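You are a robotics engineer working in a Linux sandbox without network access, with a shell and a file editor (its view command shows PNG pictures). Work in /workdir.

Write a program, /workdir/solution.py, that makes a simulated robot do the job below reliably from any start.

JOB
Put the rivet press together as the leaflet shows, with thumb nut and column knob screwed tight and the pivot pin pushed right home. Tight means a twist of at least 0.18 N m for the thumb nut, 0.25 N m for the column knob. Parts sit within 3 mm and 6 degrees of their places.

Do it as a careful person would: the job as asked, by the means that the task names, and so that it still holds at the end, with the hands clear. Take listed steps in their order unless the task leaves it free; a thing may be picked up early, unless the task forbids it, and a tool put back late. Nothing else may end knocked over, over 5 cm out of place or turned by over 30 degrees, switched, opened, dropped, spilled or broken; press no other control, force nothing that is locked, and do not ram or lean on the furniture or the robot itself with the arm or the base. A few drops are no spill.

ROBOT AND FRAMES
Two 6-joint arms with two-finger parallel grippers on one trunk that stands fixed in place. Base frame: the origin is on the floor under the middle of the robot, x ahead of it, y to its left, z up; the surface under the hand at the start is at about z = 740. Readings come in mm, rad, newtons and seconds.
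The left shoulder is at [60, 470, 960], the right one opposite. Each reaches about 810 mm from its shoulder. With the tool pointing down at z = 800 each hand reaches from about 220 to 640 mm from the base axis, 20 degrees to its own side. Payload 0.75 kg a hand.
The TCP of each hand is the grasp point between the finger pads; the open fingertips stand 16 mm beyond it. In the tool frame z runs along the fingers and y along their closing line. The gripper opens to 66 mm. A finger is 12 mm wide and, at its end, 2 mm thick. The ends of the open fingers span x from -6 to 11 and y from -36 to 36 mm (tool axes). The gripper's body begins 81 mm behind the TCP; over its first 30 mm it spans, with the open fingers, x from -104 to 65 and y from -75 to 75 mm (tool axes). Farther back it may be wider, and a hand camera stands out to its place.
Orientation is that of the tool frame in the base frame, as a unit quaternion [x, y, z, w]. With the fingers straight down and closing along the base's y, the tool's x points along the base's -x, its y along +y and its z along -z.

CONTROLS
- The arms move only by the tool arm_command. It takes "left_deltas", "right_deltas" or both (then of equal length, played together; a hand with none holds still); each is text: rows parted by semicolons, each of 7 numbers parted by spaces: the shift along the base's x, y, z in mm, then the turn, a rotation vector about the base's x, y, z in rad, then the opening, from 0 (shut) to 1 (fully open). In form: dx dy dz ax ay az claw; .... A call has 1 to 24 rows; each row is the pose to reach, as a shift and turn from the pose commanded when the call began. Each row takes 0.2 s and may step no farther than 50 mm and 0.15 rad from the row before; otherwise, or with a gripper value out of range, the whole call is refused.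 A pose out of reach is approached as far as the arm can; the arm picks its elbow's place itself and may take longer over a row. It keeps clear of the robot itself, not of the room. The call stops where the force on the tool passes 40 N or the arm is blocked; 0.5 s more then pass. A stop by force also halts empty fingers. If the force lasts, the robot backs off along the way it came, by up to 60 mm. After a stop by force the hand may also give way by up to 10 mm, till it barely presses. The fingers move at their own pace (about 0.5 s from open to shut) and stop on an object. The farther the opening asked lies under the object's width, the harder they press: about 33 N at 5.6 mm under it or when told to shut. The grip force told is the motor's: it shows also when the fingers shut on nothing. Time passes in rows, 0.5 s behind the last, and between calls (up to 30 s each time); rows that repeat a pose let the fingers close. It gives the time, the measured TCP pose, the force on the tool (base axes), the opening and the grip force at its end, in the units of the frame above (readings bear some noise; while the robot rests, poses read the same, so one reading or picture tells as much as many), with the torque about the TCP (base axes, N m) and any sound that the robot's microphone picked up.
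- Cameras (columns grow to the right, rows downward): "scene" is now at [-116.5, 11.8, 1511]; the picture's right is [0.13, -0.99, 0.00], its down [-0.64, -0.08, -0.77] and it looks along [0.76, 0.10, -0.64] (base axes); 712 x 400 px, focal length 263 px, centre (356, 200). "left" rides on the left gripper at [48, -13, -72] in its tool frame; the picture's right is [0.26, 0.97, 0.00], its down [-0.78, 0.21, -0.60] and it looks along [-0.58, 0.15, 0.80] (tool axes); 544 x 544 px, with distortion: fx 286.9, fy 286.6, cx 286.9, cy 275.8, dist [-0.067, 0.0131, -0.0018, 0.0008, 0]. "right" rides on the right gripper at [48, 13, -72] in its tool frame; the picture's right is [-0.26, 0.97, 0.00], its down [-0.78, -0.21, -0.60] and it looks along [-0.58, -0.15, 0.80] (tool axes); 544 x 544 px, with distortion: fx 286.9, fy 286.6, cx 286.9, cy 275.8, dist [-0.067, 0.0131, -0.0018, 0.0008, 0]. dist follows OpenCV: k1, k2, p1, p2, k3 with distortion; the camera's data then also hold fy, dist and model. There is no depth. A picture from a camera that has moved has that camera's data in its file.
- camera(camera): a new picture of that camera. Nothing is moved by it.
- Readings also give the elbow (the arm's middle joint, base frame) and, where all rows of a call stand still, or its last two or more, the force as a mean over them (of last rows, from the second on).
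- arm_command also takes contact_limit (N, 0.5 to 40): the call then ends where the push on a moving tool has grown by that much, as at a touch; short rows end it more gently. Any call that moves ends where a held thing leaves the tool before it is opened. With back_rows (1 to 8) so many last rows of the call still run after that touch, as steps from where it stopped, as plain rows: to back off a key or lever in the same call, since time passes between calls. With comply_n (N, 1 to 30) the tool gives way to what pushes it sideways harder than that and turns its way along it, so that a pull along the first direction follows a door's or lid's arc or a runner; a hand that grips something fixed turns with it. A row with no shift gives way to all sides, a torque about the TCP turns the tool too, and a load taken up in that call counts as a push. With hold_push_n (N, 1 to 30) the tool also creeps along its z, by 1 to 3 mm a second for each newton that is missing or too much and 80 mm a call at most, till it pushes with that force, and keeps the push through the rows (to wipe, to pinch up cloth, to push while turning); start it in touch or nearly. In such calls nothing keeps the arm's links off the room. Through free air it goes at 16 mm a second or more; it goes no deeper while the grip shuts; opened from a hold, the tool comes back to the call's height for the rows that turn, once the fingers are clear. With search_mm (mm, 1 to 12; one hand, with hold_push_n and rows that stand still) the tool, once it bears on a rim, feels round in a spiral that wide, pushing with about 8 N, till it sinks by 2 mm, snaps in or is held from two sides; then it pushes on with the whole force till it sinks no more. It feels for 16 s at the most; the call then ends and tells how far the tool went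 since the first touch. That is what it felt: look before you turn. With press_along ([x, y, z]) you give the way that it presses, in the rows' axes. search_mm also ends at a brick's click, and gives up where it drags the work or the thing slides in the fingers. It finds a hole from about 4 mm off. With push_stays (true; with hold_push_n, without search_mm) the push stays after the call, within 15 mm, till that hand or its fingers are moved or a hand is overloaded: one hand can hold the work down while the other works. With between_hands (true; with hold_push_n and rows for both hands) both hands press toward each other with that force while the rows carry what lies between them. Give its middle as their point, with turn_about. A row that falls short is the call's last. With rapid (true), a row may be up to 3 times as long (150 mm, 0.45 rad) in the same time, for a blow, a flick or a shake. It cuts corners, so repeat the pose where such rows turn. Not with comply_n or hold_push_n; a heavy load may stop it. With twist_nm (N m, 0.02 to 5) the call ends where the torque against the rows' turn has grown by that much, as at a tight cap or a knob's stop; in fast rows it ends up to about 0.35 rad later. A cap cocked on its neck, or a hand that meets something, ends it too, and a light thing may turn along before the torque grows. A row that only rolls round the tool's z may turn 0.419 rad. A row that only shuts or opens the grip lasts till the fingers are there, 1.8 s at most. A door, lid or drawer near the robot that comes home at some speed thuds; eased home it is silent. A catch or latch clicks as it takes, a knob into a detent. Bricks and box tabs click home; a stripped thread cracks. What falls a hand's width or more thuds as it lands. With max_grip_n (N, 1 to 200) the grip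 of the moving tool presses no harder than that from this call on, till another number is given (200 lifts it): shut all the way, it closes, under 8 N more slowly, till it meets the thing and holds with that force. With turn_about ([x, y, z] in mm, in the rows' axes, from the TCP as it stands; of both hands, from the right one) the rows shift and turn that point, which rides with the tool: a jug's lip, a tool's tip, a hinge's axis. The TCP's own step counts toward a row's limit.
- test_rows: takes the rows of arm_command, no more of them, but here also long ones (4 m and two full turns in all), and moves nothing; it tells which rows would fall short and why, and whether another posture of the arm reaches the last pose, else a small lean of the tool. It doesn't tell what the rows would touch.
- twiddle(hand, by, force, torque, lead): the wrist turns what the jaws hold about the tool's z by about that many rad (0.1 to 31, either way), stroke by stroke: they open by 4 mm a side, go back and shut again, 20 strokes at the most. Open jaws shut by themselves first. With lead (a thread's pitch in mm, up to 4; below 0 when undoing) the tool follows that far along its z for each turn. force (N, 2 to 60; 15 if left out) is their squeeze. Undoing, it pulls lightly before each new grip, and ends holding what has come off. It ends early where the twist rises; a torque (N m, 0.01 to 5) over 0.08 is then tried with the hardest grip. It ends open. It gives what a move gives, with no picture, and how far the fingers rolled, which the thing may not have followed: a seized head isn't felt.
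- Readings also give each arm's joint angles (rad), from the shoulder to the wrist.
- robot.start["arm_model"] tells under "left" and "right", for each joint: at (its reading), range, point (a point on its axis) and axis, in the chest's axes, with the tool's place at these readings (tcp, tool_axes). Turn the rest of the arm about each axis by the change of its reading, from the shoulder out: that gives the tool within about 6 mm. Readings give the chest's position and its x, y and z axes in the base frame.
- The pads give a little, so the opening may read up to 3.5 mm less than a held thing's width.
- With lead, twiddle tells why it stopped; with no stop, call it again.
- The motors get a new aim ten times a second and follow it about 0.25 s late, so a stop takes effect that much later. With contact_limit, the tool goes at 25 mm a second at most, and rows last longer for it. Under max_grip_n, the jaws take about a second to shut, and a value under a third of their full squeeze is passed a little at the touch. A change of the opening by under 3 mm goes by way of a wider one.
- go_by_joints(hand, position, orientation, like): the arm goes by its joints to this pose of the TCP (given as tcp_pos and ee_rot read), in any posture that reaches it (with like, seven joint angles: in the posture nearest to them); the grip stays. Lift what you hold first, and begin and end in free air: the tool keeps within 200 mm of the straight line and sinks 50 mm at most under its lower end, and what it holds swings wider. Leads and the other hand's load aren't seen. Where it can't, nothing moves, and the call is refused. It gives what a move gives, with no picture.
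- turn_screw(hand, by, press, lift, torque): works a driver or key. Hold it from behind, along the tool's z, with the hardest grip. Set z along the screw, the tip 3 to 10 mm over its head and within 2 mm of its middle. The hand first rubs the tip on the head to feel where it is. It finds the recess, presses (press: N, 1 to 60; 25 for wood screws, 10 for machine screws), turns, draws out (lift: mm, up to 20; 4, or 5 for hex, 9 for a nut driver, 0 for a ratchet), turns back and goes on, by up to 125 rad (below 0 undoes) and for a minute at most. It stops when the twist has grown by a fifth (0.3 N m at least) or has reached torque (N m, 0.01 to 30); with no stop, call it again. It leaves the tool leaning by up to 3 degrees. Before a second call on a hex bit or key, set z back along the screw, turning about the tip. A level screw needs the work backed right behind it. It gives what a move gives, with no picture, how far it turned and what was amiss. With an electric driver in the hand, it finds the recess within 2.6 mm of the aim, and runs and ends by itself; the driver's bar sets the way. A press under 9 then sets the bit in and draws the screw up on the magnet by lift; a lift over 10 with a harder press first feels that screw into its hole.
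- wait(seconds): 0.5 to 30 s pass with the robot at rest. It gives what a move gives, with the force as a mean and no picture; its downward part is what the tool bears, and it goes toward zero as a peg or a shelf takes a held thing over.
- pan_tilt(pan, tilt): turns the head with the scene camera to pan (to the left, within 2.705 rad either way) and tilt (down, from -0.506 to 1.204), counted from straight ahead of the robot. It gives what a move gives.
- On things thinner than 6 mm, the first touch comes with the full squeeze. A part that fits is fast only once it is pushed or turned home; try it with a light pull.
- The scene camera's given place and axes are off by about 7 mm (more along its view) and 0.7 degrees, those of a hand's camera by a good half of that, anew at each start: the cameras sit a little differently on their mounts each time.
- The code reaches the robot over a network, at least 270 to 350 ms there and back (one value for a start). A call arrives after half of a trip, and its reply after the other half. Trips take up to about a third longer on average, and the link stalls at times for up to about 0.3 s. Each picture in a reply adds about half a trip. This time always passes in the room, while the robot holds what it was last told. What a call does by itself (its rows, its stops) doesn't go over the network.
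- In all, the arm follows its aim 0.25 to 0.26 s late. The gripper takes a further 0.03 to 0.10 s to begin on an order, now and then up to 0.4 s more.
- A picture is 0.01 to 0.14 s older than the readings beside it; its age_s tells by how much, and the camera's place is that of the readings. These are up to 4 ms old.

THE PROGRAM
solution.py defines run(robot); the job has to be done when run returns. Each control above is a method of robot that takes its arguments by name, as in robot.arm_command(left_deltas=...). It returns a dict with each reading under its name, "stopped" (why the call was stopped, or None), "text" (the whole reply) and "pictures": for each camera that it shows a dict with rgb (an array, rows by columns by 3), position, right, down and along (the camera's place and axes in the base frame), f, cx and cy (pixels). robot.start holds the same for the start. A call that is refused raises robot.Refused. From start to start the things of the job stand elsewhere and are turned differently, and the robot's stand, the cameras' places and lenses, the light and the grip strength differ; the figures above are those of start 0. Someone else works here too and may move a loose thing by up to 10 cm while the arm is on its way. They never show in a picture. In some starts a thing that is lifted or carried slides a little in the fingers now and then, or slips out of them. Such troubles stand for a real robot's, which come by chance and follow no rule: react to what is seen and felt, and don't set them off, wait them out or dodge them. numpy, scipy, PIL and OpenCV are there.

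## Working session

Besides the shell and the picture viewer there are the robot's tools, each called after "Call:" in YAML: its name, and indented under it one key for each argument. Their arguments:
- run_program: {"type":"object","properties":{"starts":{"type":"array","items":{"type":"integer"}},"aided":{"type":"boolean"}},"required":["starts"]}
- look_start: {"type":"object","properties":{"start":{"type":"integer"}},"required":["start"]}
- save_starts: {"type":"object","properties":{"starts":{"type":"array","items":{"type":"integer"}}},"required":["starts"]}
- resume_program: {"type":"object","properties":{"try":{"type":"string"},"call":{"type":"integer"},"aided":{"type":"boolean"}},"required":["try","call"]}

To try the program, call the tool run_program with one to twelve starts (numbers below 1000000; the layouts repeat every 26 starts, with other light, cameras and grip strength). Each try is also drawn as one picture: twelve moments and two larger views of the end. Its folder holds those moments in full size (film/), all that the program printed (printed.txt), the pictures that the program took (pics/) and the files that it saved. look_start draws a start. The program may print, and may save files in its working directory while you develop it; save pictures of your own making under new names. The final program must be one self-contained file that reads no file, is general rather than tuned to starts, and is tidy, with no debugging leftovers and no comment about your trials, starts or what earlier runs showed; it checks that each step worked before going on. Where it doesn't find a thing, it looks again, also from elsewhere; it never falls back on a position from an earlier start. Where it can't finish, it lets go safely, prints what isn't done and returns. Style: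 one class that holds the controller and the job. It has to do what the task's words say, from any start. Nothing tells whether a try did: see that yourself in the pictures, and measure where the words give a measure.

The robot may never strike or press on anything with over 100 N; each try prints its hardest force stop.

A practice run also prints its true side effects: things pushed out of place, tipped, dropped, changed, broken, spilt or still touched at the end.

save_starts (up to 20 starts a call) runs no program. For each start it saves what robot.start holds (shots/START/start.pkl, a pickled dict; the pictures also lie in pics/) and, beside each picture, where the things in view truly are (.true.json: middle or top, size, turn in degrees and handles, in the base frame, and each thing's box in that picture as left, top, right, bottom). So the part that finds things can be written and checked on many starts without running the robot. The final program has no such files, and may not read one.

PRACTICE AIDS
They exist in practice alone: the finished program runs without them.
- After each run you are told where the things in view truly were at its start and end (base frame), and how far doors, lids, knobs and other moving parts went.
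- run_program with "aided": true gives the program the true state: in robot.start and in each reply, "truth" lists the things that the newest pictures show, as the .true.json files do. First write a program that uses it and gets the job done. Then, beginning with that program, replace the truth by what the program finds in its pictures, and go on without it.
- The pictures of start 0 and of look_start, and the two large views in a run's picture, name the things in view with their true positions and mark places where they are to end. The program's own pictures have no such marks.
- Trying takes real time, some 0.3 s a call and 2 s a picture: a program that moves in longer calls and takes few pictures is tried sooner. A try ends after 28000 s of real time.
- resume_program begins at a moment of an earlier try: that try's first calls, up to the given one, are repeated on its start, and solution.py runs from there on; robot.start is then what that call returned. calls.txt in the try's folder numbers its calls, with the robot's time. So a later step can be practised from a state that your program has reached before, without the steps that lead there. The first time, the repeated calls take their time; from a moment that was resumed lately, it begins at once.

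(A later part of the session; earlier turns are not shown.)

Call:
run_program:
  starts: [104,105,106,107,108,109,110,111,113,117,126,128]
  aided: true

```text
start 104: the program ran to its end; ended at 1839 s after 870 calls; force stops 2, the hardest at 40 N; side effects: none; picture: runs/048_start104/film.png
truly, at the start (base frame, mm): press foot middle [558.0, 46.0, 805.0], turned -87.0 degrees; brass die middle [551.0, 183.0, 763.0], turned -145.0 degrees; edge guide middle [412.0, 189.0, 755.0], turned 169.0 degrees; column spacer middle [681.0, 329.0, 758.0], turned 10.0 degrees; press head middle [443.0, -82.0, 792.0], turned -112.0 degrees; return spring middle [715.0, -203.0, 753.0], turned -27.0 degrees; press ram middle [611.0, -353.0, 785.0], turned -24.0 degrees; press lever middle [539.0, -287.0, 785.0], turned -87.0 degrees; pivot pin middle [469.0, -205.0, 765.0], turned 165.0 degrees; thumb nut middle [523.0, 348.0, 767.0], turned -97.0 degrees; column knob middle [557.0, 286.0, 764.0], turned 172.0 degrees; ram board middle [535.0, -212.0, 759.0], turned -87.0 degrees; die board middle [543.0, 280.0, 750.0], turned -90.0 degrees
truly, at the end (base frame, mm): press foot middle [309.0, 111.0, 805.0], turned -101.0 degrees; brass die middle [260.0, 120.0, 780.0], turned -178.0 degrees; edge guide middle [301.0, 113.0, 780.0], turned -102.0 degrees; column spacer middle [363.0, 100.0, 796.0], turned -101.0 degrees; press head middle [311.0, 110.0, 871.0], turned -101.0 degrees; return spring middle [260.0, 120.0, 873.0], turned -30.0 degrees; press ram middle [260.0, 120.0, 853.0], turned -63.0 degrees; press lever middle [227.0, 127.0, 926.0], turned -102.0 degrees; pivot pin middle [295.0, 108.0, 902.0], turned 169.0 degrees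; thumb nut middle [296.0, 70.0, 790.0], turned -26.0 degrees; column knob middle [363.0, 100.0, 875.0], turned -81.0 degrees; die board middle [543.0, 280.0, 750.0], turned -90.0 degrees; ram board middle [532.0, -213.0, 759.0], turned -87.0 degrees
The press is assembled.

start 105: the program ran to its end; ended at 1822 s after 848 calls; force stops 0; side effects: none; picture: runs/048_start105/film.png
truly, at the start (base frame, mm): press foot middle [569.0, 80.0, 805.0], turned 155.0 degrees; brass die middle [450.0, 354.0, 763.0], turned -60.0 degrees; edge guide middle [384.0, 425.0, 761.0], turned 5.0 degrees; column spacer middle [394.0, 213.0, 772.0], turned -93.0 degrees; press head middle [363.0, -103.0, 758.0], turned -179.0 degrees; return spring middle [356.0, 140.0, 753.0], turned -16.0 degrees; press ram middle [632.0, -380.0, 785.0], turned -123.0 degrees; press lever middle [543.0, -245.0, 785.0], turned -90.0 degrees; pivot pin middle [478.0, -159.0, 765.0], turned 158.0 degrees; thumb nut middle [517.0, 306.0, 767.0], turned 77.0 degrees; column knob middle [678.0, 343.0, 758.0], turned 95.0 degrees; ram board middle [543.0, -170.0, 759.0], turned -90.0 degrees
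truly, at the end (base frame, mm): press foot middle [316.0, 108.0, 805.0], turned -111.0 degrees; brass die middle [269.0, 126.0, 780.0], turned -111.0 degrees; edge guide middle [308.0, 112.0, 780.0], turned -111.0 degrees; column spacer middle [368.0, 89.0, 796.0], turned -111.0 degrees; press head middle [318.0, 109.0, 871.0], turned -113.0 degrees; press lever middle [239.0, 142.0, 926.0], turned -113.0 degrees; pivot pin middle [302.0, 110.0, 902.0], turned -23.0 degrees; thumb nut middle [296.0, 71.0, 790.0], turned 152.0 degrees; column knob middle [367.0, 89.0, 875.0], turned 84.0 degrees; die board middle [536.0, 340.0, 750.0], turned -90.0 degrees; ram board middle [543.0, -170.0, 759.0], turned -90.0 degrees
Not finished, the pin is not pushed right home

start 106: the program ran to its end; ended at 2804 s after 935 calls; force stops 0; side effects: none; picture: runs/048_start106/film.png
truly, at the start (base frame, mm): press foot middle [473.0, -70.0, 805.0], turned -70.0 degrees; brass die middle [493.0, 76.0, 763.0], turned 78.0 degrees; edge guide middle [413.0, 253.0, 763.0], turned 37.0 degrees; column spacer middle [564.0, 135.0, 781.0], turned 79.0 degrees; press head middle [545.0, -235.0, 793.0], turned -90.0 degrees; return spring middle [676.0, -240.0, 753.0], turned 166.0 degrees; press ram middle [433.0, -187.0, 785.0], turned 3.0 degrees; press lever middle [543.0, -395.0, 785.0], turned -90.0 degrees; pivot pin middle [478.0, -309.0, 765.0], turned 160.0 degrees; thumb nut middle [508.0, 159.0, 767.0], turned -170.0 degrees; column knob middle [664.0, 123.0, 755.0], turned 120.0 degrees; die board middle [530.0, 179.0, 750.0], turned -90.0 degrees; ram board middle [543.0, -320.0, 759.0], turned -90.0 degrees
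truly, at the end (base frame, mm): press foot middle [320.0, -114.0, 805.0], turned -72.0 degrees; brass die middle [172.0, -156.0, 751.0], turned 115.0 degrees; edge guide middle [413.0, 253.0, 763.0], turned 37.0 degrees; column spacer middle [564.0, 135.0, 781.0], turned 79.0 degrees; press head middle [545.0, -235.0, 793.0], turned -90.0 degrees; return spring middle [676.0, -240.0, 753.0], turned 166.0 degrees; press lever middle [543.0, -395.0, 785.0], turned -90.0 degrees; pivot pin middle [478.0, -309.0, 765.0], turned 160.0 degrees; thumb nut middle [508.0, 159.0, 767.0], turned -170.0 degrees; column knob middle [664.0, 123.0, 755.0], turned 120.0 degrees; ram board middle [543.0, -320.0, 759.0], turned -90.0 degrees; navy mesh sample middle [259.0, 655.0, 757.0]; die board middle [530.0, 179.0, 750.0], turned -90.0 degrees; beige mesh sample middle [538.0, 659.0, 756.0]

start 107: the program ran to its end; ended at 1725 s after 824 calls; force stops 0; side effects: none; picture: runs/048_start107/film.png
truly, at the start (base frame, mm): press foot middle [569.0, 11.0, 805.0], turned -85.0 degrees; brass die middle [397.0, 121.0, 754.0], turned 65.0 degrees; edge guide middle [402.0, 335.0, 756.0], turned 47.0 degrees; column spacer middle [700.0, 259.0, 772.0], turned -13.0 degrees; press head middle [604.0, -200.0, 793.0], turned -95.0 degrees; return spring middle [482.0, -113.0, 753.0], turned -16.0 degrees; press ram middle [422.0, -62.0, 785.0], turned 74.0 degrees; press lever middle [543.0, -357.0, 785.0], turned -87.0 degrees; pivot pin middle [473.0, -275.0, 765.0], turned 165.0 degrees; thumb nut middle [507.0, 132.0, 767.0], turned 176.0 degrees; column knob middle [673.0, 134.0, 758.0], turned -137.0 degrees; ram board middle [538.0, -282.0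, 759.0], turned -87.0 degrees; die board middle [543.0, 230.0, 750.0], turned -90.0 degrees
truly, at the end (base frame, mm): press foot middle [323.0, -101.0, 805.0], turned -63.0 degrees; brass die middle [278.0, -124.0, 780.0], turned 111.0 degrees; edge guide middle [315.0, -105.0, 780.0], turned -63.0 degrees; column spacer middle [371.0, -76.0, 796.0], turned -62.0 degrees; press head middle [325.0, -101.0, 871.0], turned -62.0 degrees; return spring middle [278.0, -127.0, 873.0], turned -86.0 degrees; press ram middle [279.0, -126.0, 853.0], turned 63.0 degrees; press lever middle [250.0, -142.0, 926.0], turned -61.0 degrees; pivot pin middle [314.0, -113.0, 902.0], turned -153.0 degrees; thumb nut middle [338.0, -141.0, 790.0], turned 122.0 degrees; column knob middle [372.0, -76.0, 875.0], turned 128.0 degrees; ram board middle [540.0, -282.0, 759.0], turned -86.0 degrees; die board middle [543.0, 230.0, 750.0], turned -90.0 degrees; navy mesh sample middle [259.0, 705.0, 757.0]
The press is assembled.

start 108: the program ran to its end; ended at 1952 s after 877 calls; force stops 0; side effects: none; picture: runs/048_start108/film.png
truly, at the start (base frame, mm): press foot middle [502.0, 128.0, 805.0], turned 125.0 degrees; brass die middle [560.0, 354.0, 763.0], turned 125.0 degrees; edge guide middle [475.0, 360.0, 756.0], turned -90.0 degrees; column spacer middle [626.0, 500.0, 781.0], turned -113.0 degrees; press head middle [677.0, 142.0, 784.0], turned 5.0 degrees; return spring middle [648.0, -41.0, 762.0], turned -8.0 degrees; press ram middle [397.0, -34.0, 785.0], turned 82.0 degrees; press lever middle [593.0, -195.0, 785.0], turned -90.0 degrees; pivot pin middle [528.0, -109.0, 765.0], turned 156.0 degrees; thumb nut middle [635.0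, 362.0, 767.0], turned 168.0 degrees; column knob middle [667.0, 273.0, 764.0], turned -85.0 degrees; die board middle [593.0, 380.0, 750.0], turned -90.0 degrees; ram board middle [593.0, -120.0, 759.0], turned -90.0 degrees
truly, at the end (base frame, mm): press foot middle [330.0, 131.0, 805.0], turned -128.0 degrees; brass die middle [291.0, 162.0, 780.0], turned 85.0 degrees; edge guide middle [323.0, 137.0, 780.0], turned -129.0 degrees; column spacer middle [373.0, 97.0, 796.0], turned -129.0 degrees; press head middle [332.0, 131.0, 871.0], turned -130.0 degrees; return spring middle [292.0, 165.0, 873.0], turned 177.0 degrees; press ram middle [293.0, 165.0, 853.0], turned 90.0 degrees; press lever middle [267.0, 186.0, 926.0], turned -130.0 degrees; pivot pin middle [317.0, 137.0, 902.0], turned -40.0 degrees; thumb nut middle [300.0, 101.0, 790.0], turned 131.0 degrees; column knob middle [373.0, 97.0, 875.0], turned -56.0 degrees; die board middle [593.0, 380.0, 750.0], turned -90.0 degrees
Not finished, the pin is not pushed right home

start 109: the program ran to its end; ended at 2084 s after 919 calls; force stops 0; side effects: none; picture: runs/048_start109/film.png
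truly, at the start (base frame, mm): press foot middle [443.0, -4.0, 805.0], turned -4.0 degrees; brass die middle [684.0, 323.0, 754.0], turned -135.0 degrees; edge guide middle [525.0, 367.0, 763.0], turned -106.0 degrees; column spacer middle [554.0, 262.0, 781.0], turned -126.0 degrees; press head middle [551.0, -165.0, 793.0], turned -93.0 degrees; return spring middle [610.0, -313.0, 762.0], turned 9.0 degrees; press ram middle [400.0, -171.0, 785.0], turned -167.0 degrees; press lever middle [549.0, -360.0, 785.0], turned -89.0 degrees; pivot pin middle [482.0, -275.0, 765.0], turned 163.0 degrees; thumb nut middle [616.0, 6.0, 758.0], turned 104.0 degrees; column knob middle [625.0, 90.0, 759.0], turned 23.0 degrees; navy mesh sample middle [259.0, 705.0, 757.0]; beige mesh sample middle [538.0, 709.0, 756.0]; ram board middle [548.0, -285.0, 759.0], turned -89.0 degrees
truly, at the end (base frame, mm): press foot middle [322.0, 108.0, 805.0], turned -112.0 degrees; brass die middle [276.0, 128.0, 780.0], turned -37.0 degrees; edge guide middle [315.0, 112.0, 780.0], turned -112.0 degrees; column spacer middle [373.0, 88.0, 796.0], turned -113.0 degrees; press head middle [325.0, 109.0, 871.0], turned -114.0 degrees; return spring middle [276.0, 130.0, 873.0], turned -57.0 degrees; press ram middle [277.0, 130.0, 853.0], turned -86.0 degrees; press lever middle [246.0, 144.0, 926.0], turned -114.0 degrees; pivot pin middle [309.0, 111.0, 902.0], turned -24.0 degrees; thumb nut middle [302.0, 72.0, 790.0], turned 105.0 degrees; column knob middle [373.0, 88.0, 875.0], turned 71.0 degrees; ram board middle [547.0, -286.0, 759.0], turned -89.0 degrees; die board middle [543.0, 230.0, 750.0], turned -90.0 degrees; navy mesh sample middle [259.0, 705.0, 757.0]
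Not finished, the pin is not pushed right home

start 110: the program ran to its end; ended at 1792 s after 822 calls; force stops 0; side effects: none; picture: runs/048_start110/film.png
truly, at the start (base frame, mm): press foot middle [598.0, 55.0, 805.0], turned -88.0 degrees; brass die middle [440.0, 40.0, 754.0], turned -23.0 degrees; edge guide middle [474.0, 483.0, 762.0], turned 89.0 degrees; column spacer middle [671.0, 230.0, 776.0], turned 109.0 degrees; press head middle [550.0, -55.0, 793.0], turned 100.0 degrees; return spring middle [582.0, -344.0, 753.0], turned 170.0 degrees; press ram middle [535.0, -364.0, 785.0], turned -163.0 degrees; press lever middle [543.0, -245.0, 785.0], turned -90.0 degrees; pivot pin middle [478.0, -159.0, 765.0], turned 162.0 degrees; thumb nut middle [546.0, 316.0, 767.0], turned -130.0 degrees; column knob middle [588.0, 208.0, 764.0], turned 14.0 degrees; die board middle [543.0, 330.0, 750.0], turned -90.0 degrees; ram board middle [543.0, -170.0, 759.0], turned -90.0 degrees
truly, at the end (base frame, mm): press foot middle [319.0, 120.0, 805.0], turned -101.0 degrees; brass die middle [270.0, 130.0, 780.0], turned -32.0 degrees; edge guide middle [310.0, 122.0, 780.0], turned -102.0 degrees; column spacer middle [373.0, 109.0, 796.0], turned -11.0 degrees; press head middle [320.0, 120.0, 871.0], turned -101.0 degrees; return spring middle [270.0, 130.0, 873.0], turned 109.0 degrees; press ram middle [270.0, 130.0, 853.0], turned 126.0 degrees; press lever middle [237.0, 136.0, 926.0], turned -101.0 degrees; pivot pin middle [304.0, 118.0, 902.0], turned 169.0 degrees; thumb nut middle [306.0, 80.0, 790.0], turned -58.0 degrees; column knob middle [373.0, 109.0, 875.0], turned 82.0 degrees; die board middle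 [543.0, 330.0, 750.0], turned -90.0 degrees; ram board middle [543.0, -170.0, 759.0], turned -90.0 degrees
The press is assembled.

start 111: the program ran to its end; ended at 2179 s after 983 calls; force stops 0; side effects: none; picture: runs/048_start111/film.png
truly, at the start (base frame, mm): press foot middle [578.0, -91.0, 805.0], turned -98.0 degrees; brass die middle [400.0, -53.0, 754.0], turned -69.0 degrees; edge guide middle [556.0, 191.0, 765.0], turned 91.0 degrees; column spacer middle [619.0, 266.0, 781.0], turned 8.0 degrees; press head middle [579.0, -206.0, 793.0], turned -94.0 degrees; return spring middle [629.0, -304.0, 762.0], turned 161.0 degrees; press ram middle [404.0, -145.0, 785.0], turned -46.0 degrees; press lever middle [537.0, -395.0, 785.0], turned -90.0 degrees; pivot pin middle [472.0, -309.0, 765.0], turned 163.0 degrees; thumb nut middle [613.0, 19.0, 758.0], turned -74.0 degrees; column knob middle [642.0, 134.0, 764.0], turned 79.0 degrees; navy mesh sample middle [259.0, 655.0, 757.0]; beige mesh sample middle [538.0, 659.0, 756.0]; ram board middle [537.0, -320.0, 759.0], turned -90.0 degrees
truly, at the end (base frame, mm): press foot middle [320.0, -125.0, 805.0], turned -88.0 degrees; brass die middle [270.0, -128.0, 780.0], turned -67.0 degrees; edge guide middle [312.0, -125.0, 780.0], turned -88.0 degrees; column spacer middle [375.0, -123.0, 796.0], turned 2.0 degrees; press head middle [321.0, -125.0, 871.0], turned -88.0 degrees; return spring middle [269.0, -127.0, 873.0], turned -22.0 degrees; press ram middle [269.0, -127.0, 853.0], turned -35.0 degrees; press lever middle [236.0, -129.0, 926.0], turned -88.0 degrees; pivot pin middle [306.0, -131.0, 902.0], turned -178.0 degrees; thumb nut middle [316.0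, -167.0, 790.0], turned -100.0 degrees; column knob middle [375.0, -123.0, 875.0], turned 156.0 degrees; ram board middle [535.0, -320.0, 759.0], turned -90.0 degrees; navy mesh sample middle [259.0, 655.0, 757.0]; die board middle [543.0, 180.0, 750.0], turned -90.0 degrees; beige mesh sample middle [538.0, 659.0, 756.0]
Not finished, the pin is not pushed right home

start 113: the program ran to its end; ended at 2247 s after 1066 calls; force stops 0; side effects: none; picture: runs/048_start113/film.png
truly, at the start (base frame, mm): press foot middle [425.0, -41.0, 805.0], turned 86.0 degrees; brass die middle [528.0, 136.0, 763.0], turned -122.0 degrees; edge guide middle [419.0, 222.0, 762.0], turned -55.0 degrees; column spacer middle [566.0, 411.0, 772.0], turned 104.0 degrees; press head middle [371.0, -302.0, 784.0], turned -151.0 degrees; return spring middle [612.0, -58.0, 753.0], turned 75.0 degrees; press ram middle [672.0, -318.0, 785.0], turned 137.0 degrees; press lever middle [543.0, -345.0, 785.0], turned -90.0 degrees; pivot pin middle [478.0, -259.0, 765.0], turned 156.0 degrees; thumb nut middle [560.0, 231.0, 767.0], turned -15.0 degrees; column knob middle [614.0, 128.0, 764.0], turned 127.0 degrees; ram board middle [543.0, -270.0, 759.0], turned -90.0 degrees; die board middle [543.0, 230.0, 750.0], turned -90.0 degrees
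truly, at the end (base frame, mm): press foot middle [316.0, 108.0, 805.0], turned -101.0 degrees; brass die middle [267.0, 118.0, 780.0], turned -148.0 degrees; edge guide middle [308.0, 109.0, 780.0], turned -101.0 degrees; column spacer middle [370.0, 98.0, 796.0], turned 79.0 degrees; press head middle [318.0, 109.0, 871.0], turned -103.0 degrees; return spring middle [267.0, 121.0, 873.0], turned 48.0 degrees; press ram middle [268.0, 121.0, 853.0], turned 109.0 degrees; press lever middle [235.0, 128.0, 926.0], turned -103.0 degrees; pivot pin middle [302.0, 105.0, 902.0], turned 166.0 degrees; thumb nut middle [303.0, 68.0, 790.0], turned 69.0 degrees; column knob middle [370.0, 97.0, 875.0], turned 149.0 degrees; ram board middle [545.0, -269.0, 759.0], turned -90.0 degrees; die board middle [543.0, 230.0, 750.0], turned -90.0 degrees; navy mesh sample middle [259.0, 705.0, 757.0]
Not finished, the pin is not pushed right home

start 117: the program ran to its end; ended at 1322 s after 659 calls; force stops 0; side effects: none; picture: runs/048_start117/film.png
truly, at the start (base frame, mm): press foot middle [426.0, -37.0, 805.0], turned -77.0 degrees; brass die middle [541.0, 138.0, 763.0], turned -162.0 degrees; edge guide middle [559.0, 342.0, 765.0], turned 12.0 degrees; column spacer middle [385.0, 141.0, 758.0], turned 172.0 degrees; press head middle [584.0, -183.0, 793.0], turned -70.0 degrees; return spring middle [395.0, -265.0, 753.0], turned -178.0 degrees; press ram middle [699.0, -351.0, 785.0], turned 169.0 degrees; press lever middle [543.0, -345.0, 785.0], turned -90.0 degrees; pivot pin middle [478.0, -259.0, 765.0], turned 161.0 degrees; thumb nut middle [524.0, 77.0, 758.0], turned 33.0 degrees; column knob middle [630.0, 216.0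, 764.0], turned 103.0 degrees; die board middle [543.0, 230.0, 750.0], turned -90.0 degrees
truly, at the end (base frame, mm): press foot middle [320.0, -106.0, 805.0], turned -64.0 degrees; brass die middle [275.0, -128.0, 780.0], turned 179.0 degrees; edge guide middle [312.0, -109.0, 780.0], turned -64.0 degrees; column spacer middle [369.0, -82.0, 796.0], turned 25.0 degrees; press head middle [321.0, -105.0, 871.0], turned -65.0 degrees; return spring middle [274.0, -128.0, 873.0], turned -23.0 degrees; press ram middle [274.0, -127.0, 853.0], turned -132.0 degrees; press lever middle [244.0, -142.0, 926.0], turned -64.0 degrees; pivot pin middle [309.0, -116.0, 902.0], turned -155.0 degrees; thumb nut middle [333.0, -146.0, 790.0], turned 67.0 degrees; column knob middle [369.0, -82.0, 875.0], turned -154.0 degrees; ram board middle [541.0, -271.0, 759.0], turned -90.0 degrees; die board middle [543.0, 230.0, 750.0], turned -90.0 degrees; navy mesh sample middle [259.0, 705.0, 757.0]
The press is assembled.

start 126: the program ran to its end; ended at 2072 s after 914 calls; force stops 1, the hardest at 40 N; side effects: none; picture: runs/048_start126/film.png
truly, at the start (base frame, mm): press foot middle [542.0, 86.0, 805.0], turned -83.0 degrees; brass die middle [377.0, 12.0, 754.0], turned 179.0 degrees; edge guide middle [447.0, 363.0, 765.0], turned -87.0 degrees; column spacer middle [326.0, 252.0, 772.0], turned 104.0 degrees; press head middle [521.0, 8.0, 777.0], turned 81.0 degrees; return spring middle [538.0, -289.0, 762.0], turned -157.0 degrees; press ram middle [555.0, -165.0, 794.0], turned 45.0 degrees; press lever middle [524.0, -245.0, 785.0], turned -99.0 degrees; pivot pin middle [474.0, -149.0, 765.0], turned 148.0 degrees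; thumb nut middle [565.0, 344.0, 767.0], turned 25.0 degrees; column knob middle [660.0, 252.0, 755.0], turned 7.0 degrees; die board middle [543.0, 330.0, 750.0], turned -90.0 degrees; ram board middle [536.0, -171.0, 759.0], turned -99.0 degrees
truly, at the end (base frame, mm): press foot middle [318.0, 125.0, 805.0], turned -94.0 degrees; brass die middle [268.0, 129.0, 780.0], turned 168.0 degrees; edge guide middle [310.0, 126.0, 780.0], turned -93.0 degrees; column spacer middle [373.0, 122.0, 796.0], turned 175.0 degrees; press head middle [320.0, 127.0, 871.0], turned -95.0 degrees; return spring middle [267.0, 132.0, 873.0], turned 144.0 degrees; press ram middle [268.0, 131.0, 853.0], turned 119.0 degrees; press lever middle [234.0, 134.0, 926.0], turned -95.0 degrees; pivot pin middle [304.0, 123.0, 902.0], turned 175.0 degrees; thumb nut middle [310.0, 84.0, 790.0], turned 103.0 degrees; column knob middle [373.0, 122.0, 875.0], turned 137.0 degrees; die board middle [542.0, 330.0, 750.0], turned -90.0 degrees; ram board middle [531.0, -171.0, 759.0], turned -99.0 degrees
Not finished, the pin is not pushed right home

start 128: the program ran to its end; ended at 1920 s after 868 calls; force stops 1, the hardest at 40 N; side effects: none; picture: runs/048_start128/film.png
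truly, at the start (base frame, mm): press foot middle [467.0, 185.0, 805.0], turned 74.0 degrees; brass die middle [433.0, 545.0, 754.0], turned 137.0 degrees; edge guide middle [394.0, 346.0, 756.0], turned 40.0 degrees; column spacer middle [639.0, 442.0, 781.0], turned 176.0 degrees; press head middle [545.0, 15.0, 793.0], turned -90.0 degrees; return spring middle [395.0, -96.0, 753.0], turned -144.0 degrees; press ram middle [612.0, 108.0, 785.0], turned -109.0 degrees; press lever middle [543.0, -145.0, 785.0], turned -90.0 degrees; pivot pin middle [478.0, -59.0, 765.0], turned 160.0 degrees; thumb nut middle [524.0, 248.0, 758.0], turned -91.0 degrees; column knob middle [615.0, 348.0, 764.0], turned -127.0 degrees; ram board middle [543.0, -70.0, 759.0], turned -90.0 degrees; die board middle [543.0, 430.0, 750.0], turned -90.0 degrees
truly, at the end (base frame, mm): press foot middle [307.0, -117.0, 805.0], turned -63.0 degrees; brass die middle [262.0, -140.0, 780.0], turned 108.0 degrees; edge guide middle [299.0, -121.0, 780.0], turned -63.0 degrees; column spacer middle [356.0, -93.0, 796.0], turned 117.0 degrees; press head middle [308.0, -117.0, 871.0], turned -63.0 degrees; return spring middle [262.0, -140.0, 873.0], turned 14.0 degrees; press ram middle [262.0, -141.0, 853.0], turned -168.0 degrees; press lever middle [233.0, -156.0, 926.0], turned -62.0 degrees; pivot pin middle [297.0, -129.0, 902.0], turned -153.0 degrees; thumb nut middle [321.0, -157.0, 790.0], turned -24.0 degrees; column knob middle [356.0, -93.0, 875.0], turned -50.0 degrees; die board middle [543.0, 430.0, 750.0], turned -90.0 degrees
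The press is assembled.
```

```bash
cd /workdir; grep -E "SETBACK|END|Error|LIMIT|UNLOAD|SEEK" runs/048_*/out.txt | sed 's/runs.048_start//; s/.out.txt//; s/\[.die.*\]/ALL/' | awk '{k=$1;$2="";$3=""; if($0!=p)print; p=$0}' | cut -c1-170
```

```text
104:   SETBACK the pin is not where it should be @ ['advance', 'push_pin_home', 'poke', 'sighted']
104:   SEEK pin 5.4 [295.0, 108.0] z[892.0, 913.0] y168.0 t90
104:   SETBACK the pin is not where it should be @ ['advance', 'push_pin_home', 'poke', 'sighted']
104:   SEEK pin 5.2 [295.0, 110.0] z[890.0, 914.0] y168.0 t90
104:   END ALL cpu 272 real 3611
105:   SETBACK the pin is not where it should be @ ['advance', 'push_pin_home', 'poke', 'sighted']
105:   SEEK pin 5.4 [302.0, 110.0] z[890.0, 915.0] y157.0 t90
105:   SETBACK the pin is not where it should be @ ['advance', 'push_pin_home', 'poke', 'sighted']
105:   SEEK pin 6.6 [302.0, 110.0] z[891.0, 914.0] y149.0 t92
105:   SETBACK the pin is not where it should be @ ['advance', 'push_pin_home', 'poke', 'sighted']
105:   SEEK pin 2.9 [302.0, 110.0] z[892.0, 913.0] y-22.0 t90
105:   END ALL cpu 233 real 3522
106:   SETBACK stopped in row 23 (left hand): the held thing left the tool; the commanded pose is now the measured one @ ['advance', 'install', 'mount', 'hover', 'travel'
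106:   SEEK die False [172.0, -156.0] z[736.0, 766.0] y115.0 t91
106:   SETBACK not to be found: die @ ['advance', 'survey']
106:   SEEK die False [172.0, -156.0] z[736.0, 766.0] y115.0 t91
106:   SETBACK not to be found: die @ ['advance', 'survey']
106:   SEEK die False [172.0, -156.0] z[736.0, 766.0] y115.0 t91
106:   SETBACK not to be found: die @ ['advance', 'survey']
106:   SEEK die False [172.0, -156.0] z[736.0, 766.0] y115.0 t91
106:   SETBACK not to be found: die @ ['advance', 'survey']
106:   SEEK die False [172.0, -156.0] z[736.0, 766.0] y115.0 t91
106:   SETBACK not to be found: die @ ['advance', 'survey']
106:   SEEK die False [172.0, -156.0] z[736.0, 766.0] y115.0 t91
106:   SETBACK not to be found: die @ ['advance', 'survey']
106:   SEEK die False [172.0, -156.0] z[736.0, 766.0] y115.0 t91
106:   SETBACK not to be found: die @ ['advance', 'survey']
106:   LIMIT
106:   END [] cpu 1290 real 5110
107:   SETBACK the thumb nut is not where it should be @ ['advance', 'install', 'pick', 'take_hold', 'sighted']
107:   SETBACK stopped in row 9 (right hand): the held thing left the tool; the commanded pose is now the measured one @ ['advance', 'install', 'pick', 'expect_free']
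107:   END ALL cpu 238 real 3238
108:   SETBACK no grip brings the head to its place @ ['advance', 'install', 'plan']
108:   SETBACK the knob is not where it should be @ ['advance', 'install', 'pick', 'take_hold', 'sighted']
108:   SETBACK the pin is not where it should be @ ['advance', 'push_pin_home', 'poke', 'sighted']
108:   SEEK pin 7.7 [317.0, 137.0] z[890.0, 915.0] y-40.0 t90
108:   SETBACK the pin is not where it should be @ ['advance', 'push_pin_home', 'poke', 'sighted']
108:   SEEK pin 4.3 [317.0, 137.0] z[890.0, 915.0] y-40.0 t90
108:   SETBACK the pin is not where it should be @ ['advance', 'push_pin_home', 'poke', 'sighted']
108:   SEEK pin 4.2 [317.0, 137.0] z[891.0, 914.0] y-40.0 t90
108:   END ALL cpu 243 real 3461
109:   SETBACK the die is not where it should be @ ['advance', 'install', 'pick', 'take_hold', 'sighted']
109:   SETBACK the die is not where it should be @ ['advance', 'install', 'mount', 'insert', 'feed', 'review', 'check_load', 'sighted']
109:   UNLOAD die 67.6
109:   SETBACK the pin is not where it should be @ ['advance', 'push_pin_home', 'poke', 'sighted']
109:   SEEK pin 5.8 [308.0, 110.0] z[890.0, 915.0] y-23.0 t90
109:   SETBACK the pin is not where it should be @ ['advance', 'push_pin_home', 'poke', 'sighted']
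109:   SEEK pin 4.9 [308.0, 111.0] z[892.0, 913.0] y-24.0 t90
109:   SETBACK the pin is not where it should be @ ['advance', 'push_pin_home', 'poke', 'sighted']
109:   SEEK pin 5.2 [309.0, 111.0] z[893.0, 912.0] y-24.0 t90
109:   END ALL cpu 275 real 3860
110:   SETBACK the pin is not where it should be @ ['advance', 'push_pin_home', 'poke', 'sighted']
110:   SEEK pin 7.5 [305.0, 120.0] z[890.0, 915.0] y167.0 t90
110:   SETBACK the pin is not where it should be @ ['advance', 'push_pin_home', 'poke', 'sighted']
110:   SEEK pin 7.6 [304.0, 120.0] z[890.0, 915.0] y167.0 t91
110:   END ALL cpu 237 real 3647
111:   SETBACK the head is not where it should be @ ['advance', 'straighten', 'poke', 'sighted']
111:   SEEK head 0.8 [327.0, -114.0] z[827.0, 915.0] y-82.0 t1
111:   SETBACK the lever has left its seat @ ['advance', 'push_pin_home', 'poke', 'check_press']
111:   SEEK lever False [237.0, -122.0] z[888.0, 963.0] y-91.0 t1
111:   SEEK lever False [236.0, -122.0] z[888.0, 963.0] y-90.0 t1
111:   SEEK lever False [237.0, -129.0] z[888.0, 963.0] y-86.0 t1
111:   SETBACK not to be found: lever @ ['advance', 'survey']
111:   SEEK lever False [237.0, -131.0] z[888.0, 963.0] y-85.0 t1
111:   SEEK lever -0.1 [237.0, -132.0] z[888.0, 963.0] y-85.0 t1
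111:   END ALL cpu 534 real 4557
113:   SETBACK the pin is not where it should be @ ['advance', 'push_pin_home', 'poke', 'sighted']
113:   SEEK pin 5.3 [302.0, 108.0] z[890.0, 915.0] y167.0 t90
113:   SETBACK the pin is not where it should be @ ['advance', 'push_pin_home', 'poke', 'sighted']
113:   SEEK pin 5.3 [302.0, 108.0] z[890.0, 915.0] y167.0 t90
113:   SETBACK it does not go in @ ['advance', 'install', 'mount', 'insert']
113:   UNLOAD pin 37.6
113:1002   the pin is not where it should be @ ['advance', 'push_pin_home', 'poke', 'sighted']
113:1011   pin 4.7 [303.0, 108.0] z[890.0, 914.0] y167.0 t90
113:1066   ALL cpu 306 real 4705
117:   END ALL cpu 170 real 2572
126:   SETBACK stopped in row 24 (left hand): the held thing left the tool; the commanded pose is now the measured one @ ['advance', 'install', 'mount', 'hover', 'travel'
126:   SEEK head False [346.0, 325.0] z[740.0, 827.0] y26.0 t0
126:   SETBACK the lever has slipped out @ ['advance', 'install', 'pick', 'check_load']
126:   SETBACK the pin is not where it should be @ ['advance', 'push_pin_home', 'poke', 'sighted']
126:   SEEK pin -0.8 [304.0, 123.0] z[892.0, 913.0] y175.0 t90
126:   SETBACK the pin is not where it should be @ ['advance', 'push_pin_home', 'poke', 'sighted']
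126:   SEEK pin -0.3 [304.0, 123.0] z[892.0, 913.0] y175.0 t90
126:   SETBACK the pin is not where it should be @ ['advance', 'push_pin_home', 'poke', 'sighted']
126:   SEEK pin -0.5 [304.0, 123.0] z[892.0, 913.0] y175.0 t90
126:   END ALL cpu 423 real 4154
128:   END ALL cpu 237 real 3919
```

```bash
cd /workdir && grep POKE runs/048_start104/out.txt runs/048_start107/out.txt runs/048_start117/out.txt | sed 's/runs.048_start//; s/.out.txt//' | cut -c1-200
```

```text
104: 721  1476 POKE pin begin out 0.4 sw -0.5 head [-0.4  2. ] ram [ -0.7 -49. ] lever [ -2.  -83.9] pin [  5.6 -13.2] knob y-81.0 F [ 2.2  4.7 -1.4]
104: 771  1603 POKE pin begin out 0.2 sw -1.7 head [-1.4  1.8] ram [ -2.6 -49.4] lever [ -4.2 -83.3] pin [  3.7 -13.6] knob y-81.0 F [2.9 5.2 0.1]
104: 821  1733 POKE pin begin out 2.1 sw -2.4 head [-1.4  1.8] ram [ -2.6 -49.4] lever [ -5.2 -83.5] pin [  5.6 -13.2] knob y-81.0 F [ 3.2  3.1 -3.6]
104: 831  1767 POKE pin step air 6.2 out 2.3 sw -2.4 head [-1.4  1.8] ram [ -2.6 -49.4] lever [ -5.2 -83.5] pin [  5.6 -13.2] knob y-81.0 F [-2.1 -4.7 -0.3]
104: 834  1770 POKE pin step air 1.0 out 2.0 sw -2.4 head [-1.4  1.8] ram [ -2.6 -49.4] lever [ -5.2 -83.5] pin [  4.6 -13.4] knob y-81.0 F [-1.  -2.6  0.6]
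104: 834  1770 POKE pin step air 1.0 out 2.0 sw -2.4 head [-1.4  1.8] ram [ -2.6 -49.4] lever [ -5.2 -83.5] pin [  4.6 -13.4] knob y-81.0 F [-1.  -2.6  0.6]
104: 837  1774 POKE pin step air -0.1 out 1.5 sw -2.8 head [-1.4  1.8] ram [ -2.6 -49.4] lever [ -5.3 -82.5] pin [  2.7 -13.7] knob y-81.0 F [ 0.8 -2.2  3.3]
104: 837  1774 POKE pin step air -0.1 out 1.5 sw -2.8 head [-1.4  1.8] ram [ -2.6 -49.4] lever [ -5.3 -82.5] pin [  2.7 -13.7] knob y-81.0 F [ 0.8 -2.2  3.3]
104: 840  1777 POKE pin step air 0.1 out 1.2 sw -3.1 head [-1.4  1.8] ram [ -3.6 -49.6] lever [ -6.3 -82.7] pin [  2.7 -13.7] knob y-81.0 F [-1.3 -5.6  1.8]
104: 840  1777 POKE pin step air 0.1 out 1.2 sw -3.1 head [-1.4  1.8] ram [ -3.6 -49.6] lever [ -6.3 -82.7] pin [  2.7 -13.7] knob y-81.0 F [-1.3 -5.6  1.8]
104: 844  1783 POKE pin end out 0.6 sw -2.9 head [-1.4  1.8] ram [ -2.6 -49.4] lever [ -5.2 -83.5] pin [  3.7 -13.6] knob y-81.0 F [ 2.5  4.3 -0.3]
104: 844  1783 POKE head begin out 0.6 sw -2.9 head [-1.4  1.8] ram [ -2.6 -49.4] lever [ -5.2 -83.5] pin [  3.7 -13.6] knob y-81.0 F [-0.3  1.4  1.2]
104: 854  1811 POKE head step air 10.4 out 0.3 sw -2.8 head [-1.4  1.8] ram [ -2.6 -49.4] lever [ -5.2 -83.5] pin [  3.7 -13.6] knob y-81.0 F [-3.1  3.   0.8]
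104: 857  1814 POKE head step air 1.0 out 0.3 sw -2.3 head [-1.4  1.8] ram [ -2.6 -49.4] lever [ -5.2 -83.5] pin [  3.7 -13.6] knob y-81.0 F [-1.9  3.   0.8]
104: 857  1814 POKE head step air 1.0 out 0.3 sw -2.3 head [-1.4  1.8] ram [ -2.6 -49.4] lever [ -5.2 -83.5] pin [  3.7 -13.6] knob y-81.0 F [-1.9  3.   0.8]
104: 860  1817 POKE head step air 1.2 out 0.4 sw -1.4 head [-0.4  2. ] ram [ -1.6 -49.2] lever [ -3.2 -83.1] pin [  4.6 -13.4] knob y-81.0 F [-1.1  4.   0.6]
104: 860  1817 POKE head step air 1.2 out 0.4 sw -1.4 head [-0.4  2. ] ram [ -1.6 -49.2] lever [ -3.2 -83.1] pin [  4.6 -13.4] knob y-81.0 F [-1.1  4.   0.6]
104: 863  1820 POKE head step air 1.1 out 0.4 sw 0.8 head [0.6 2.2] ram [  0.5 -49.8] lever [ -0.1 -83.5] pin [  5.6 -13.2] knob y-81.0 F [-1.1  3.5  0.9]
104: 866  1825 POKE head end out 0.4 sw 0.4 head [0.6 2.2] ram [  0.5 -49.8] lever [ -0.1 -83.5] pin [  5.6 -13.2] knob y-81.0 F [ 2.1 -2.6 -1.8]
107: 771  1620 POKE pin begin out 0.6 sw -2.0 head [-0.4  1.3] ram [ -1.3 -51. ] lever [ -1.1 -83.6] pin [  4.4 -13.4] knob y128.0 F [-3.9 -0.7  0.5]
107: 781  1650 POKE pin step air 7.3 out 0.5 sw -1.7 head [-0.4  1.3] ram [ -1.3 -51. ] lever [ -1.1 -83.6] pin [  4.4 -13.4] knob y128.0 F [0.4 0.5 0.8]
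107: 784  1653 POKE pin step air 1.7 out 0.3 sw -1.6 head [-0.4  1.3] ram [ -1.3 -51. ] lever [ -0.2 -84.1] pin [  4.4 -13.4] knob y128.0 F [-0.7 -0.7  0.9]
107: 784  1653 POKE pin step air 1.7 out 0.3 sw -1.6 head [-0.4  1.3] ram [ -1.3 -51. ] lever [ -0.2 -84.1] pin [  4.4 -13.4] knob y128.0 F [-0.7 -0.7  0.9]
107: 787  1656 POKE pin step air 1.6 out 0.2 sw -2.1 head [-1.3  1.8] ram [ -2.2 -50.5] lever [ -1.5 -84.5] pin [  3.9 -14.3] knob y128.0 F [-1.1 -3.   1.1]
107: 787  1656 POKE pin step air 1.6 out 0.2 sw -2.1 head [-1.3  1.8] ram [ -2.2 -50.5] lever [ -1.5 -84.5] pin [  3.9 -14.3] knob y128.0 F [-1.1 -3.   1.1]
107: 790  1659 POKE pin step air 1.4 out 0.2 sw -3.3 head [-1.3  1.8] ram [ -3.5 -51. ] lever [ -3.3 -83.6] pin [  3.  -13.9] knob y128.0 F [ 2.  -4.3  1.3]
107: 790  1659 POKE pin step air 1.4 out 0.2 sw -3.3 head [-1.3  1.8] ram [ -3.5 -51. ] lever [ -3.3 -83.6] pin [  3.  -13.9] knob y128.0 F [ 2.  -4.3  1.3]
107: 794  1664 POKE pin end out 0.4 sw -3.2 head [-1.3  1.8] ram [ -2.6 -51.4] lever [ -2.4 -84.1] pin [  3.  -13.9] knob y128.0 F [ 0.3  1.5 -2.8]
107: 794  1664 POKE head begin out 0.4 sw -3.2 head [-1.3  1.8] ram [ -2.6 -51.4] lever [ -2.4 -84.1] pin [  3.  -13.9] knob y128.0 F [-1.5  1.8 -0.5]
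107: 805  1695 POKE head step air 4.8 out 0.2 sw -3.8 head [-1.3  1.8] ram [ -2.6 -51.4] lever [ -2.4 -84.1] pin [  3.  -13.9] knob y128.0 F [-1.9  6.3  0.4]
107: 808  1697 POKE head step air 2.5 out 0.2 sw -3.6 head [-1.3  1.8] ram [ -2.2 -50.5] lever [ -2.4 -84.1] pin [  3.  -13.9] knob y128.0 F [-0.3  0.7  1.2]
107: 808  1697 POKE head step air 2.5 out 0.2 sw -3.6 head [-1.3  1.8] ram [ -2.2 -50.5] lever [ -2.4 -84.1] pin [  3.  -13.9] knob y128.0 F [-0.3  0.7  1.2]
107: 811  1700 POKE head step air 2.2 out 0.3 sw -2.2 head [-0.4  1.3] ram [ -1.3 -51. ] lever [ -0.2 -84.1] pin [  4.4 -13.4] knob y128.0 F [0.4 2.8 1.7]
107: 811  1700 POKE head step air 2.2 out 0.3 sw -2.2 head [-0.4  1.3] ram [ -1.3 -51. ] lever [ -0.2 -84.1] pin [  4.4 -13.4] knob y128.0 F [0.4 2.8 1.7]
107: 814  1703 POKE head step air 2.1 out 0.3 sw -1.0 head [0.5 0.9] ram [  0.1 -50.5] lever [  1.2 -83.6] pin [  5.3 -13.9] knob y128.0 F [-1.5  2.   2.1]
107: 814  1703 POKE head step air 2.1 out 0.3 sw -1.0 head [0.5 0.9] ram [  0.1 -50.5] lever [  1.2 -83.6] pin [  5.3 -13.9] knob y128.0 F [-1.5  2.   2.1]
107: 817  1706 POKE head step air 2.3 out 0.3 sw 0.9 head [0.9 1.8] ram [  2.3 -50.6] lever [  3.4 -83.7] pin [  6.6 -13.5] knob y128.0 F [0.1 0.  1.6]
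107: 820  1710 POKE head end out 0.3 sw 0.7 head [0.9 1.8] ram [  2.3 -50.6] lever [  3.4 -83.7] pin [  6.6 -13.5] knob y128.0 F [ 2.3 -4.7 -0.8]
117: 598  1208 POKE pin begin out -0.1 sw -2.1 head [-0.5  1.3] ram [ -2.2 -50.1] lever [ -2.3 -84.6] pin [  4.2 -14.3] knob y-154.0 F [-1.1  0.3 -2.6]
117: 607  1235 POKE pin step air 7.8 out 0.4 sw -2.3 head [-0.5  1.3] ram [ -2.2 -50.1] lever [ -2.3 -84.6] pin [  4.2 -14.3] knob y-154.0 F [ 1.6  0.6 -0.5]
117: 610  1238 POKE pin step air 1.6 out 0.3 sw -2.3 head [-0.5  1.3] ram [ -2.2 -50.1] lever [ -2.3 -84.6] pin [  4.2 -14.3] knob y-154.0 F [-2.1 -2.   0.3]
117: 610  1238 POKE pin step air 1.6 out 0.3 sw -2.3 head [-0.5  1.3] ram [ -2.2 -50.1] lever [ -2.3 -84.6] pin [  4.2 -14.3] knob y-154.0 F [-2.1 -2.   0.3]
117: 613  1241 POKE pin step air 1.3 out 0.2 sw -3.0 head [-1.4  1.8] ram [ -2.2 -50.1] lever [ -3.2 -84.1] pin [  3.3 -13.8] knob y-154.0 F [ 0.3 -3.7  0.6]
117: 613  1241 POKE pin step air 1.3 out 0.2 sw -3.0 head [-1.4  1.8] ram [ -2.2 -50.1] lever [ -3.2 -84.1] pin [  3.3 -13.8] knob y-154.0 F [ 0.3 -3.7  0.6]
117: 616  1244 POKE pin step air 1.2 out 0.2 sw -3.7 head [-1.8  0.9] ram [ -3.5 -50.6] lever [ -4.1 -83.7] pin [  3.3 -13.8] knob y-154.0 F [ 2.3 -5.8  2.2]
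117: 616  1244 POKE pin step air 1.2 out 0.2 sw -3.7 head [-1.8  0.9] ram [ -3.5 -50.6] lever [ -4.1 -83.7] pin [  3.3 -13.8] knob y-154.0 F [ 2.3 -5.8  2.2]
117: 620  1250 POKE pin end out 0.2 sw -3.3 head [-1.4  1.8] ram [ -3.1 -49.7] lever [ -3.2 -84.1] pin [  3.3 -13.8] knob y-154.0 F [ 3.1  1.6 -1.3]
117: 620  1250 POKE head begin out 0.2 sw -3.3 head [-1.4  1.8] ram [ -3.1 -49.7] lever [ -3.2 -84.1] pin [  3.3 -13.8] knob y-154.0 F [-2.   2.3  0. ]
117: 630  1280 POKE head step air 11.2 out 0.1 sw -3.6 head [-1.4  1.8] ram [ -3.1 -49.7] lever [ -3.2 -84.1] pin [  3.3 -13.8] knob y-154.0 F [-2.6  4.9 -0.1]
117: 633  1282 POKE head step air 1.9 out 0.1 sw -3.2 head [-0.5  1.3] ram [ -2.2 -50.1] lever [ -2.3 -84.6] pin [  3.3 -13.8] knob y-154.0 F [-2.3  7.5  0.8]
117: 633  1282 POKE head step air 1.9 out 0.1 sw -3.2 head [-0.5  1.3] ram [ -2.2 -50.1] lever [ -2.3 -84.6] pin [  3.3 -13.8] knob y-154.0 F [-2.3  7.5  0.8]
117: 636  1285 POKE head step air 1.9 out 0.1 sw -2.1 head [-0.5  1.3] ram [ -1.3 -50.6] lever [ -1.  -84.1] pin [  4.2 -14.3] knob y-154.0 F [-2.7  7.5  1.2]
117: 636  1285 POKE head step air 1.9 out 0.1 sw -2.1 head [-0.5  1.3] ram [ -1.3 -50.6] lever [ -1.  -84.1] pin [  4.2 -14.3] knob y-154.0 F [-2.7  7.5  1.2]
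117: 639  1288 POKE head step air 1.8 out 0.1 sw -2.0 head [-0.5  1.3] ram [ -1.3 -50.6] lever [ -1.  -84.1] pin [  4.2 -14.3] knob y-154.0 F [-1.9  3.1  1.7]
117: 639  1288 POKE head step air 1.8 out 0.1 sw -2.0 head [-0.5  1.3] ram [ -1.3 -50.6] lever [ -1.  -84.1] pin [  4.2 -14.3] knob y-154.0 F [-1.9  3.1  1.7]
117: 642  1291 POKE head step air 1.7 out 0.1 sw -1.7 head [-0.5  1.3] ram [ -1.3 -50.6] lever [ -0.1 -84.5] pin [  5.1 -14.7] knob y-154.0 F [-1.2  3.9  1.2]
117: 642  1291 POKE head step air 1.7 out 0.1 sw -1.7 head [-0.5  1.3] ram [ -1.3 -50.6] lever [ -0.1 -84.5] pin [  5.1 -14.7] knob y-154.0 F [-1.2  3.9  1.2]
117: 645  1294 POKE head step air 2.0 out 0.1 sw -1.4 head [-0.5  1.3] ram [  0.  -50.1] lever [ -0.1 -84.5] pin [  5.5 -13.8] knob y-154.0 F [-1.1  2.9  0. ]
117: 645  1294 POKE head step air 2.0 out 0.1 sw -1.4 head [-0.5  1.3] ram [  0.  -50.1] lever [ -0.1 -84.5] pin [  5.5 -13.8] knob y-154.0 F [-1.1  2.9  0. ]
117: 648  1298 POKE head step air 0.3 out 0.1 sw -1.1 head [-0.5  1.3] ram [  0.  -50.1] lever [ -0.1 -84.5] pin [  5.5 -13.8] knob y-154.0 F [-3.3  7.7  2.1]
117: 648  1298 POKE head step air 0.3 out 0.1 sw -1.1 head [-0.5  1.3] ram [  0.  -50.1] lever [ -0.1 -84.5] pin [  5.5 -13.8] knob y-154.0 F [-3.3  7.7  2.1]
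117: 651  1300 POKE head step air 0.4 out 0.1 sw -0.3 head [0.4 0.9] ram [  0.  -50.1] lever [  1.3 -84.1] pin [  5.5 -13.8] knob y-154.0 F [-2.8  6.6  3. ]
117: 654  1305 POKE head end out 0.1 sw -1.3 head [-0.5  1.3] ram [ -0.4 -51. ] lever [ -0.1 -84.5] pin [  5.5 -13.8] knob y-154.0 F [ 2.3 -5.3 -1.7]
```

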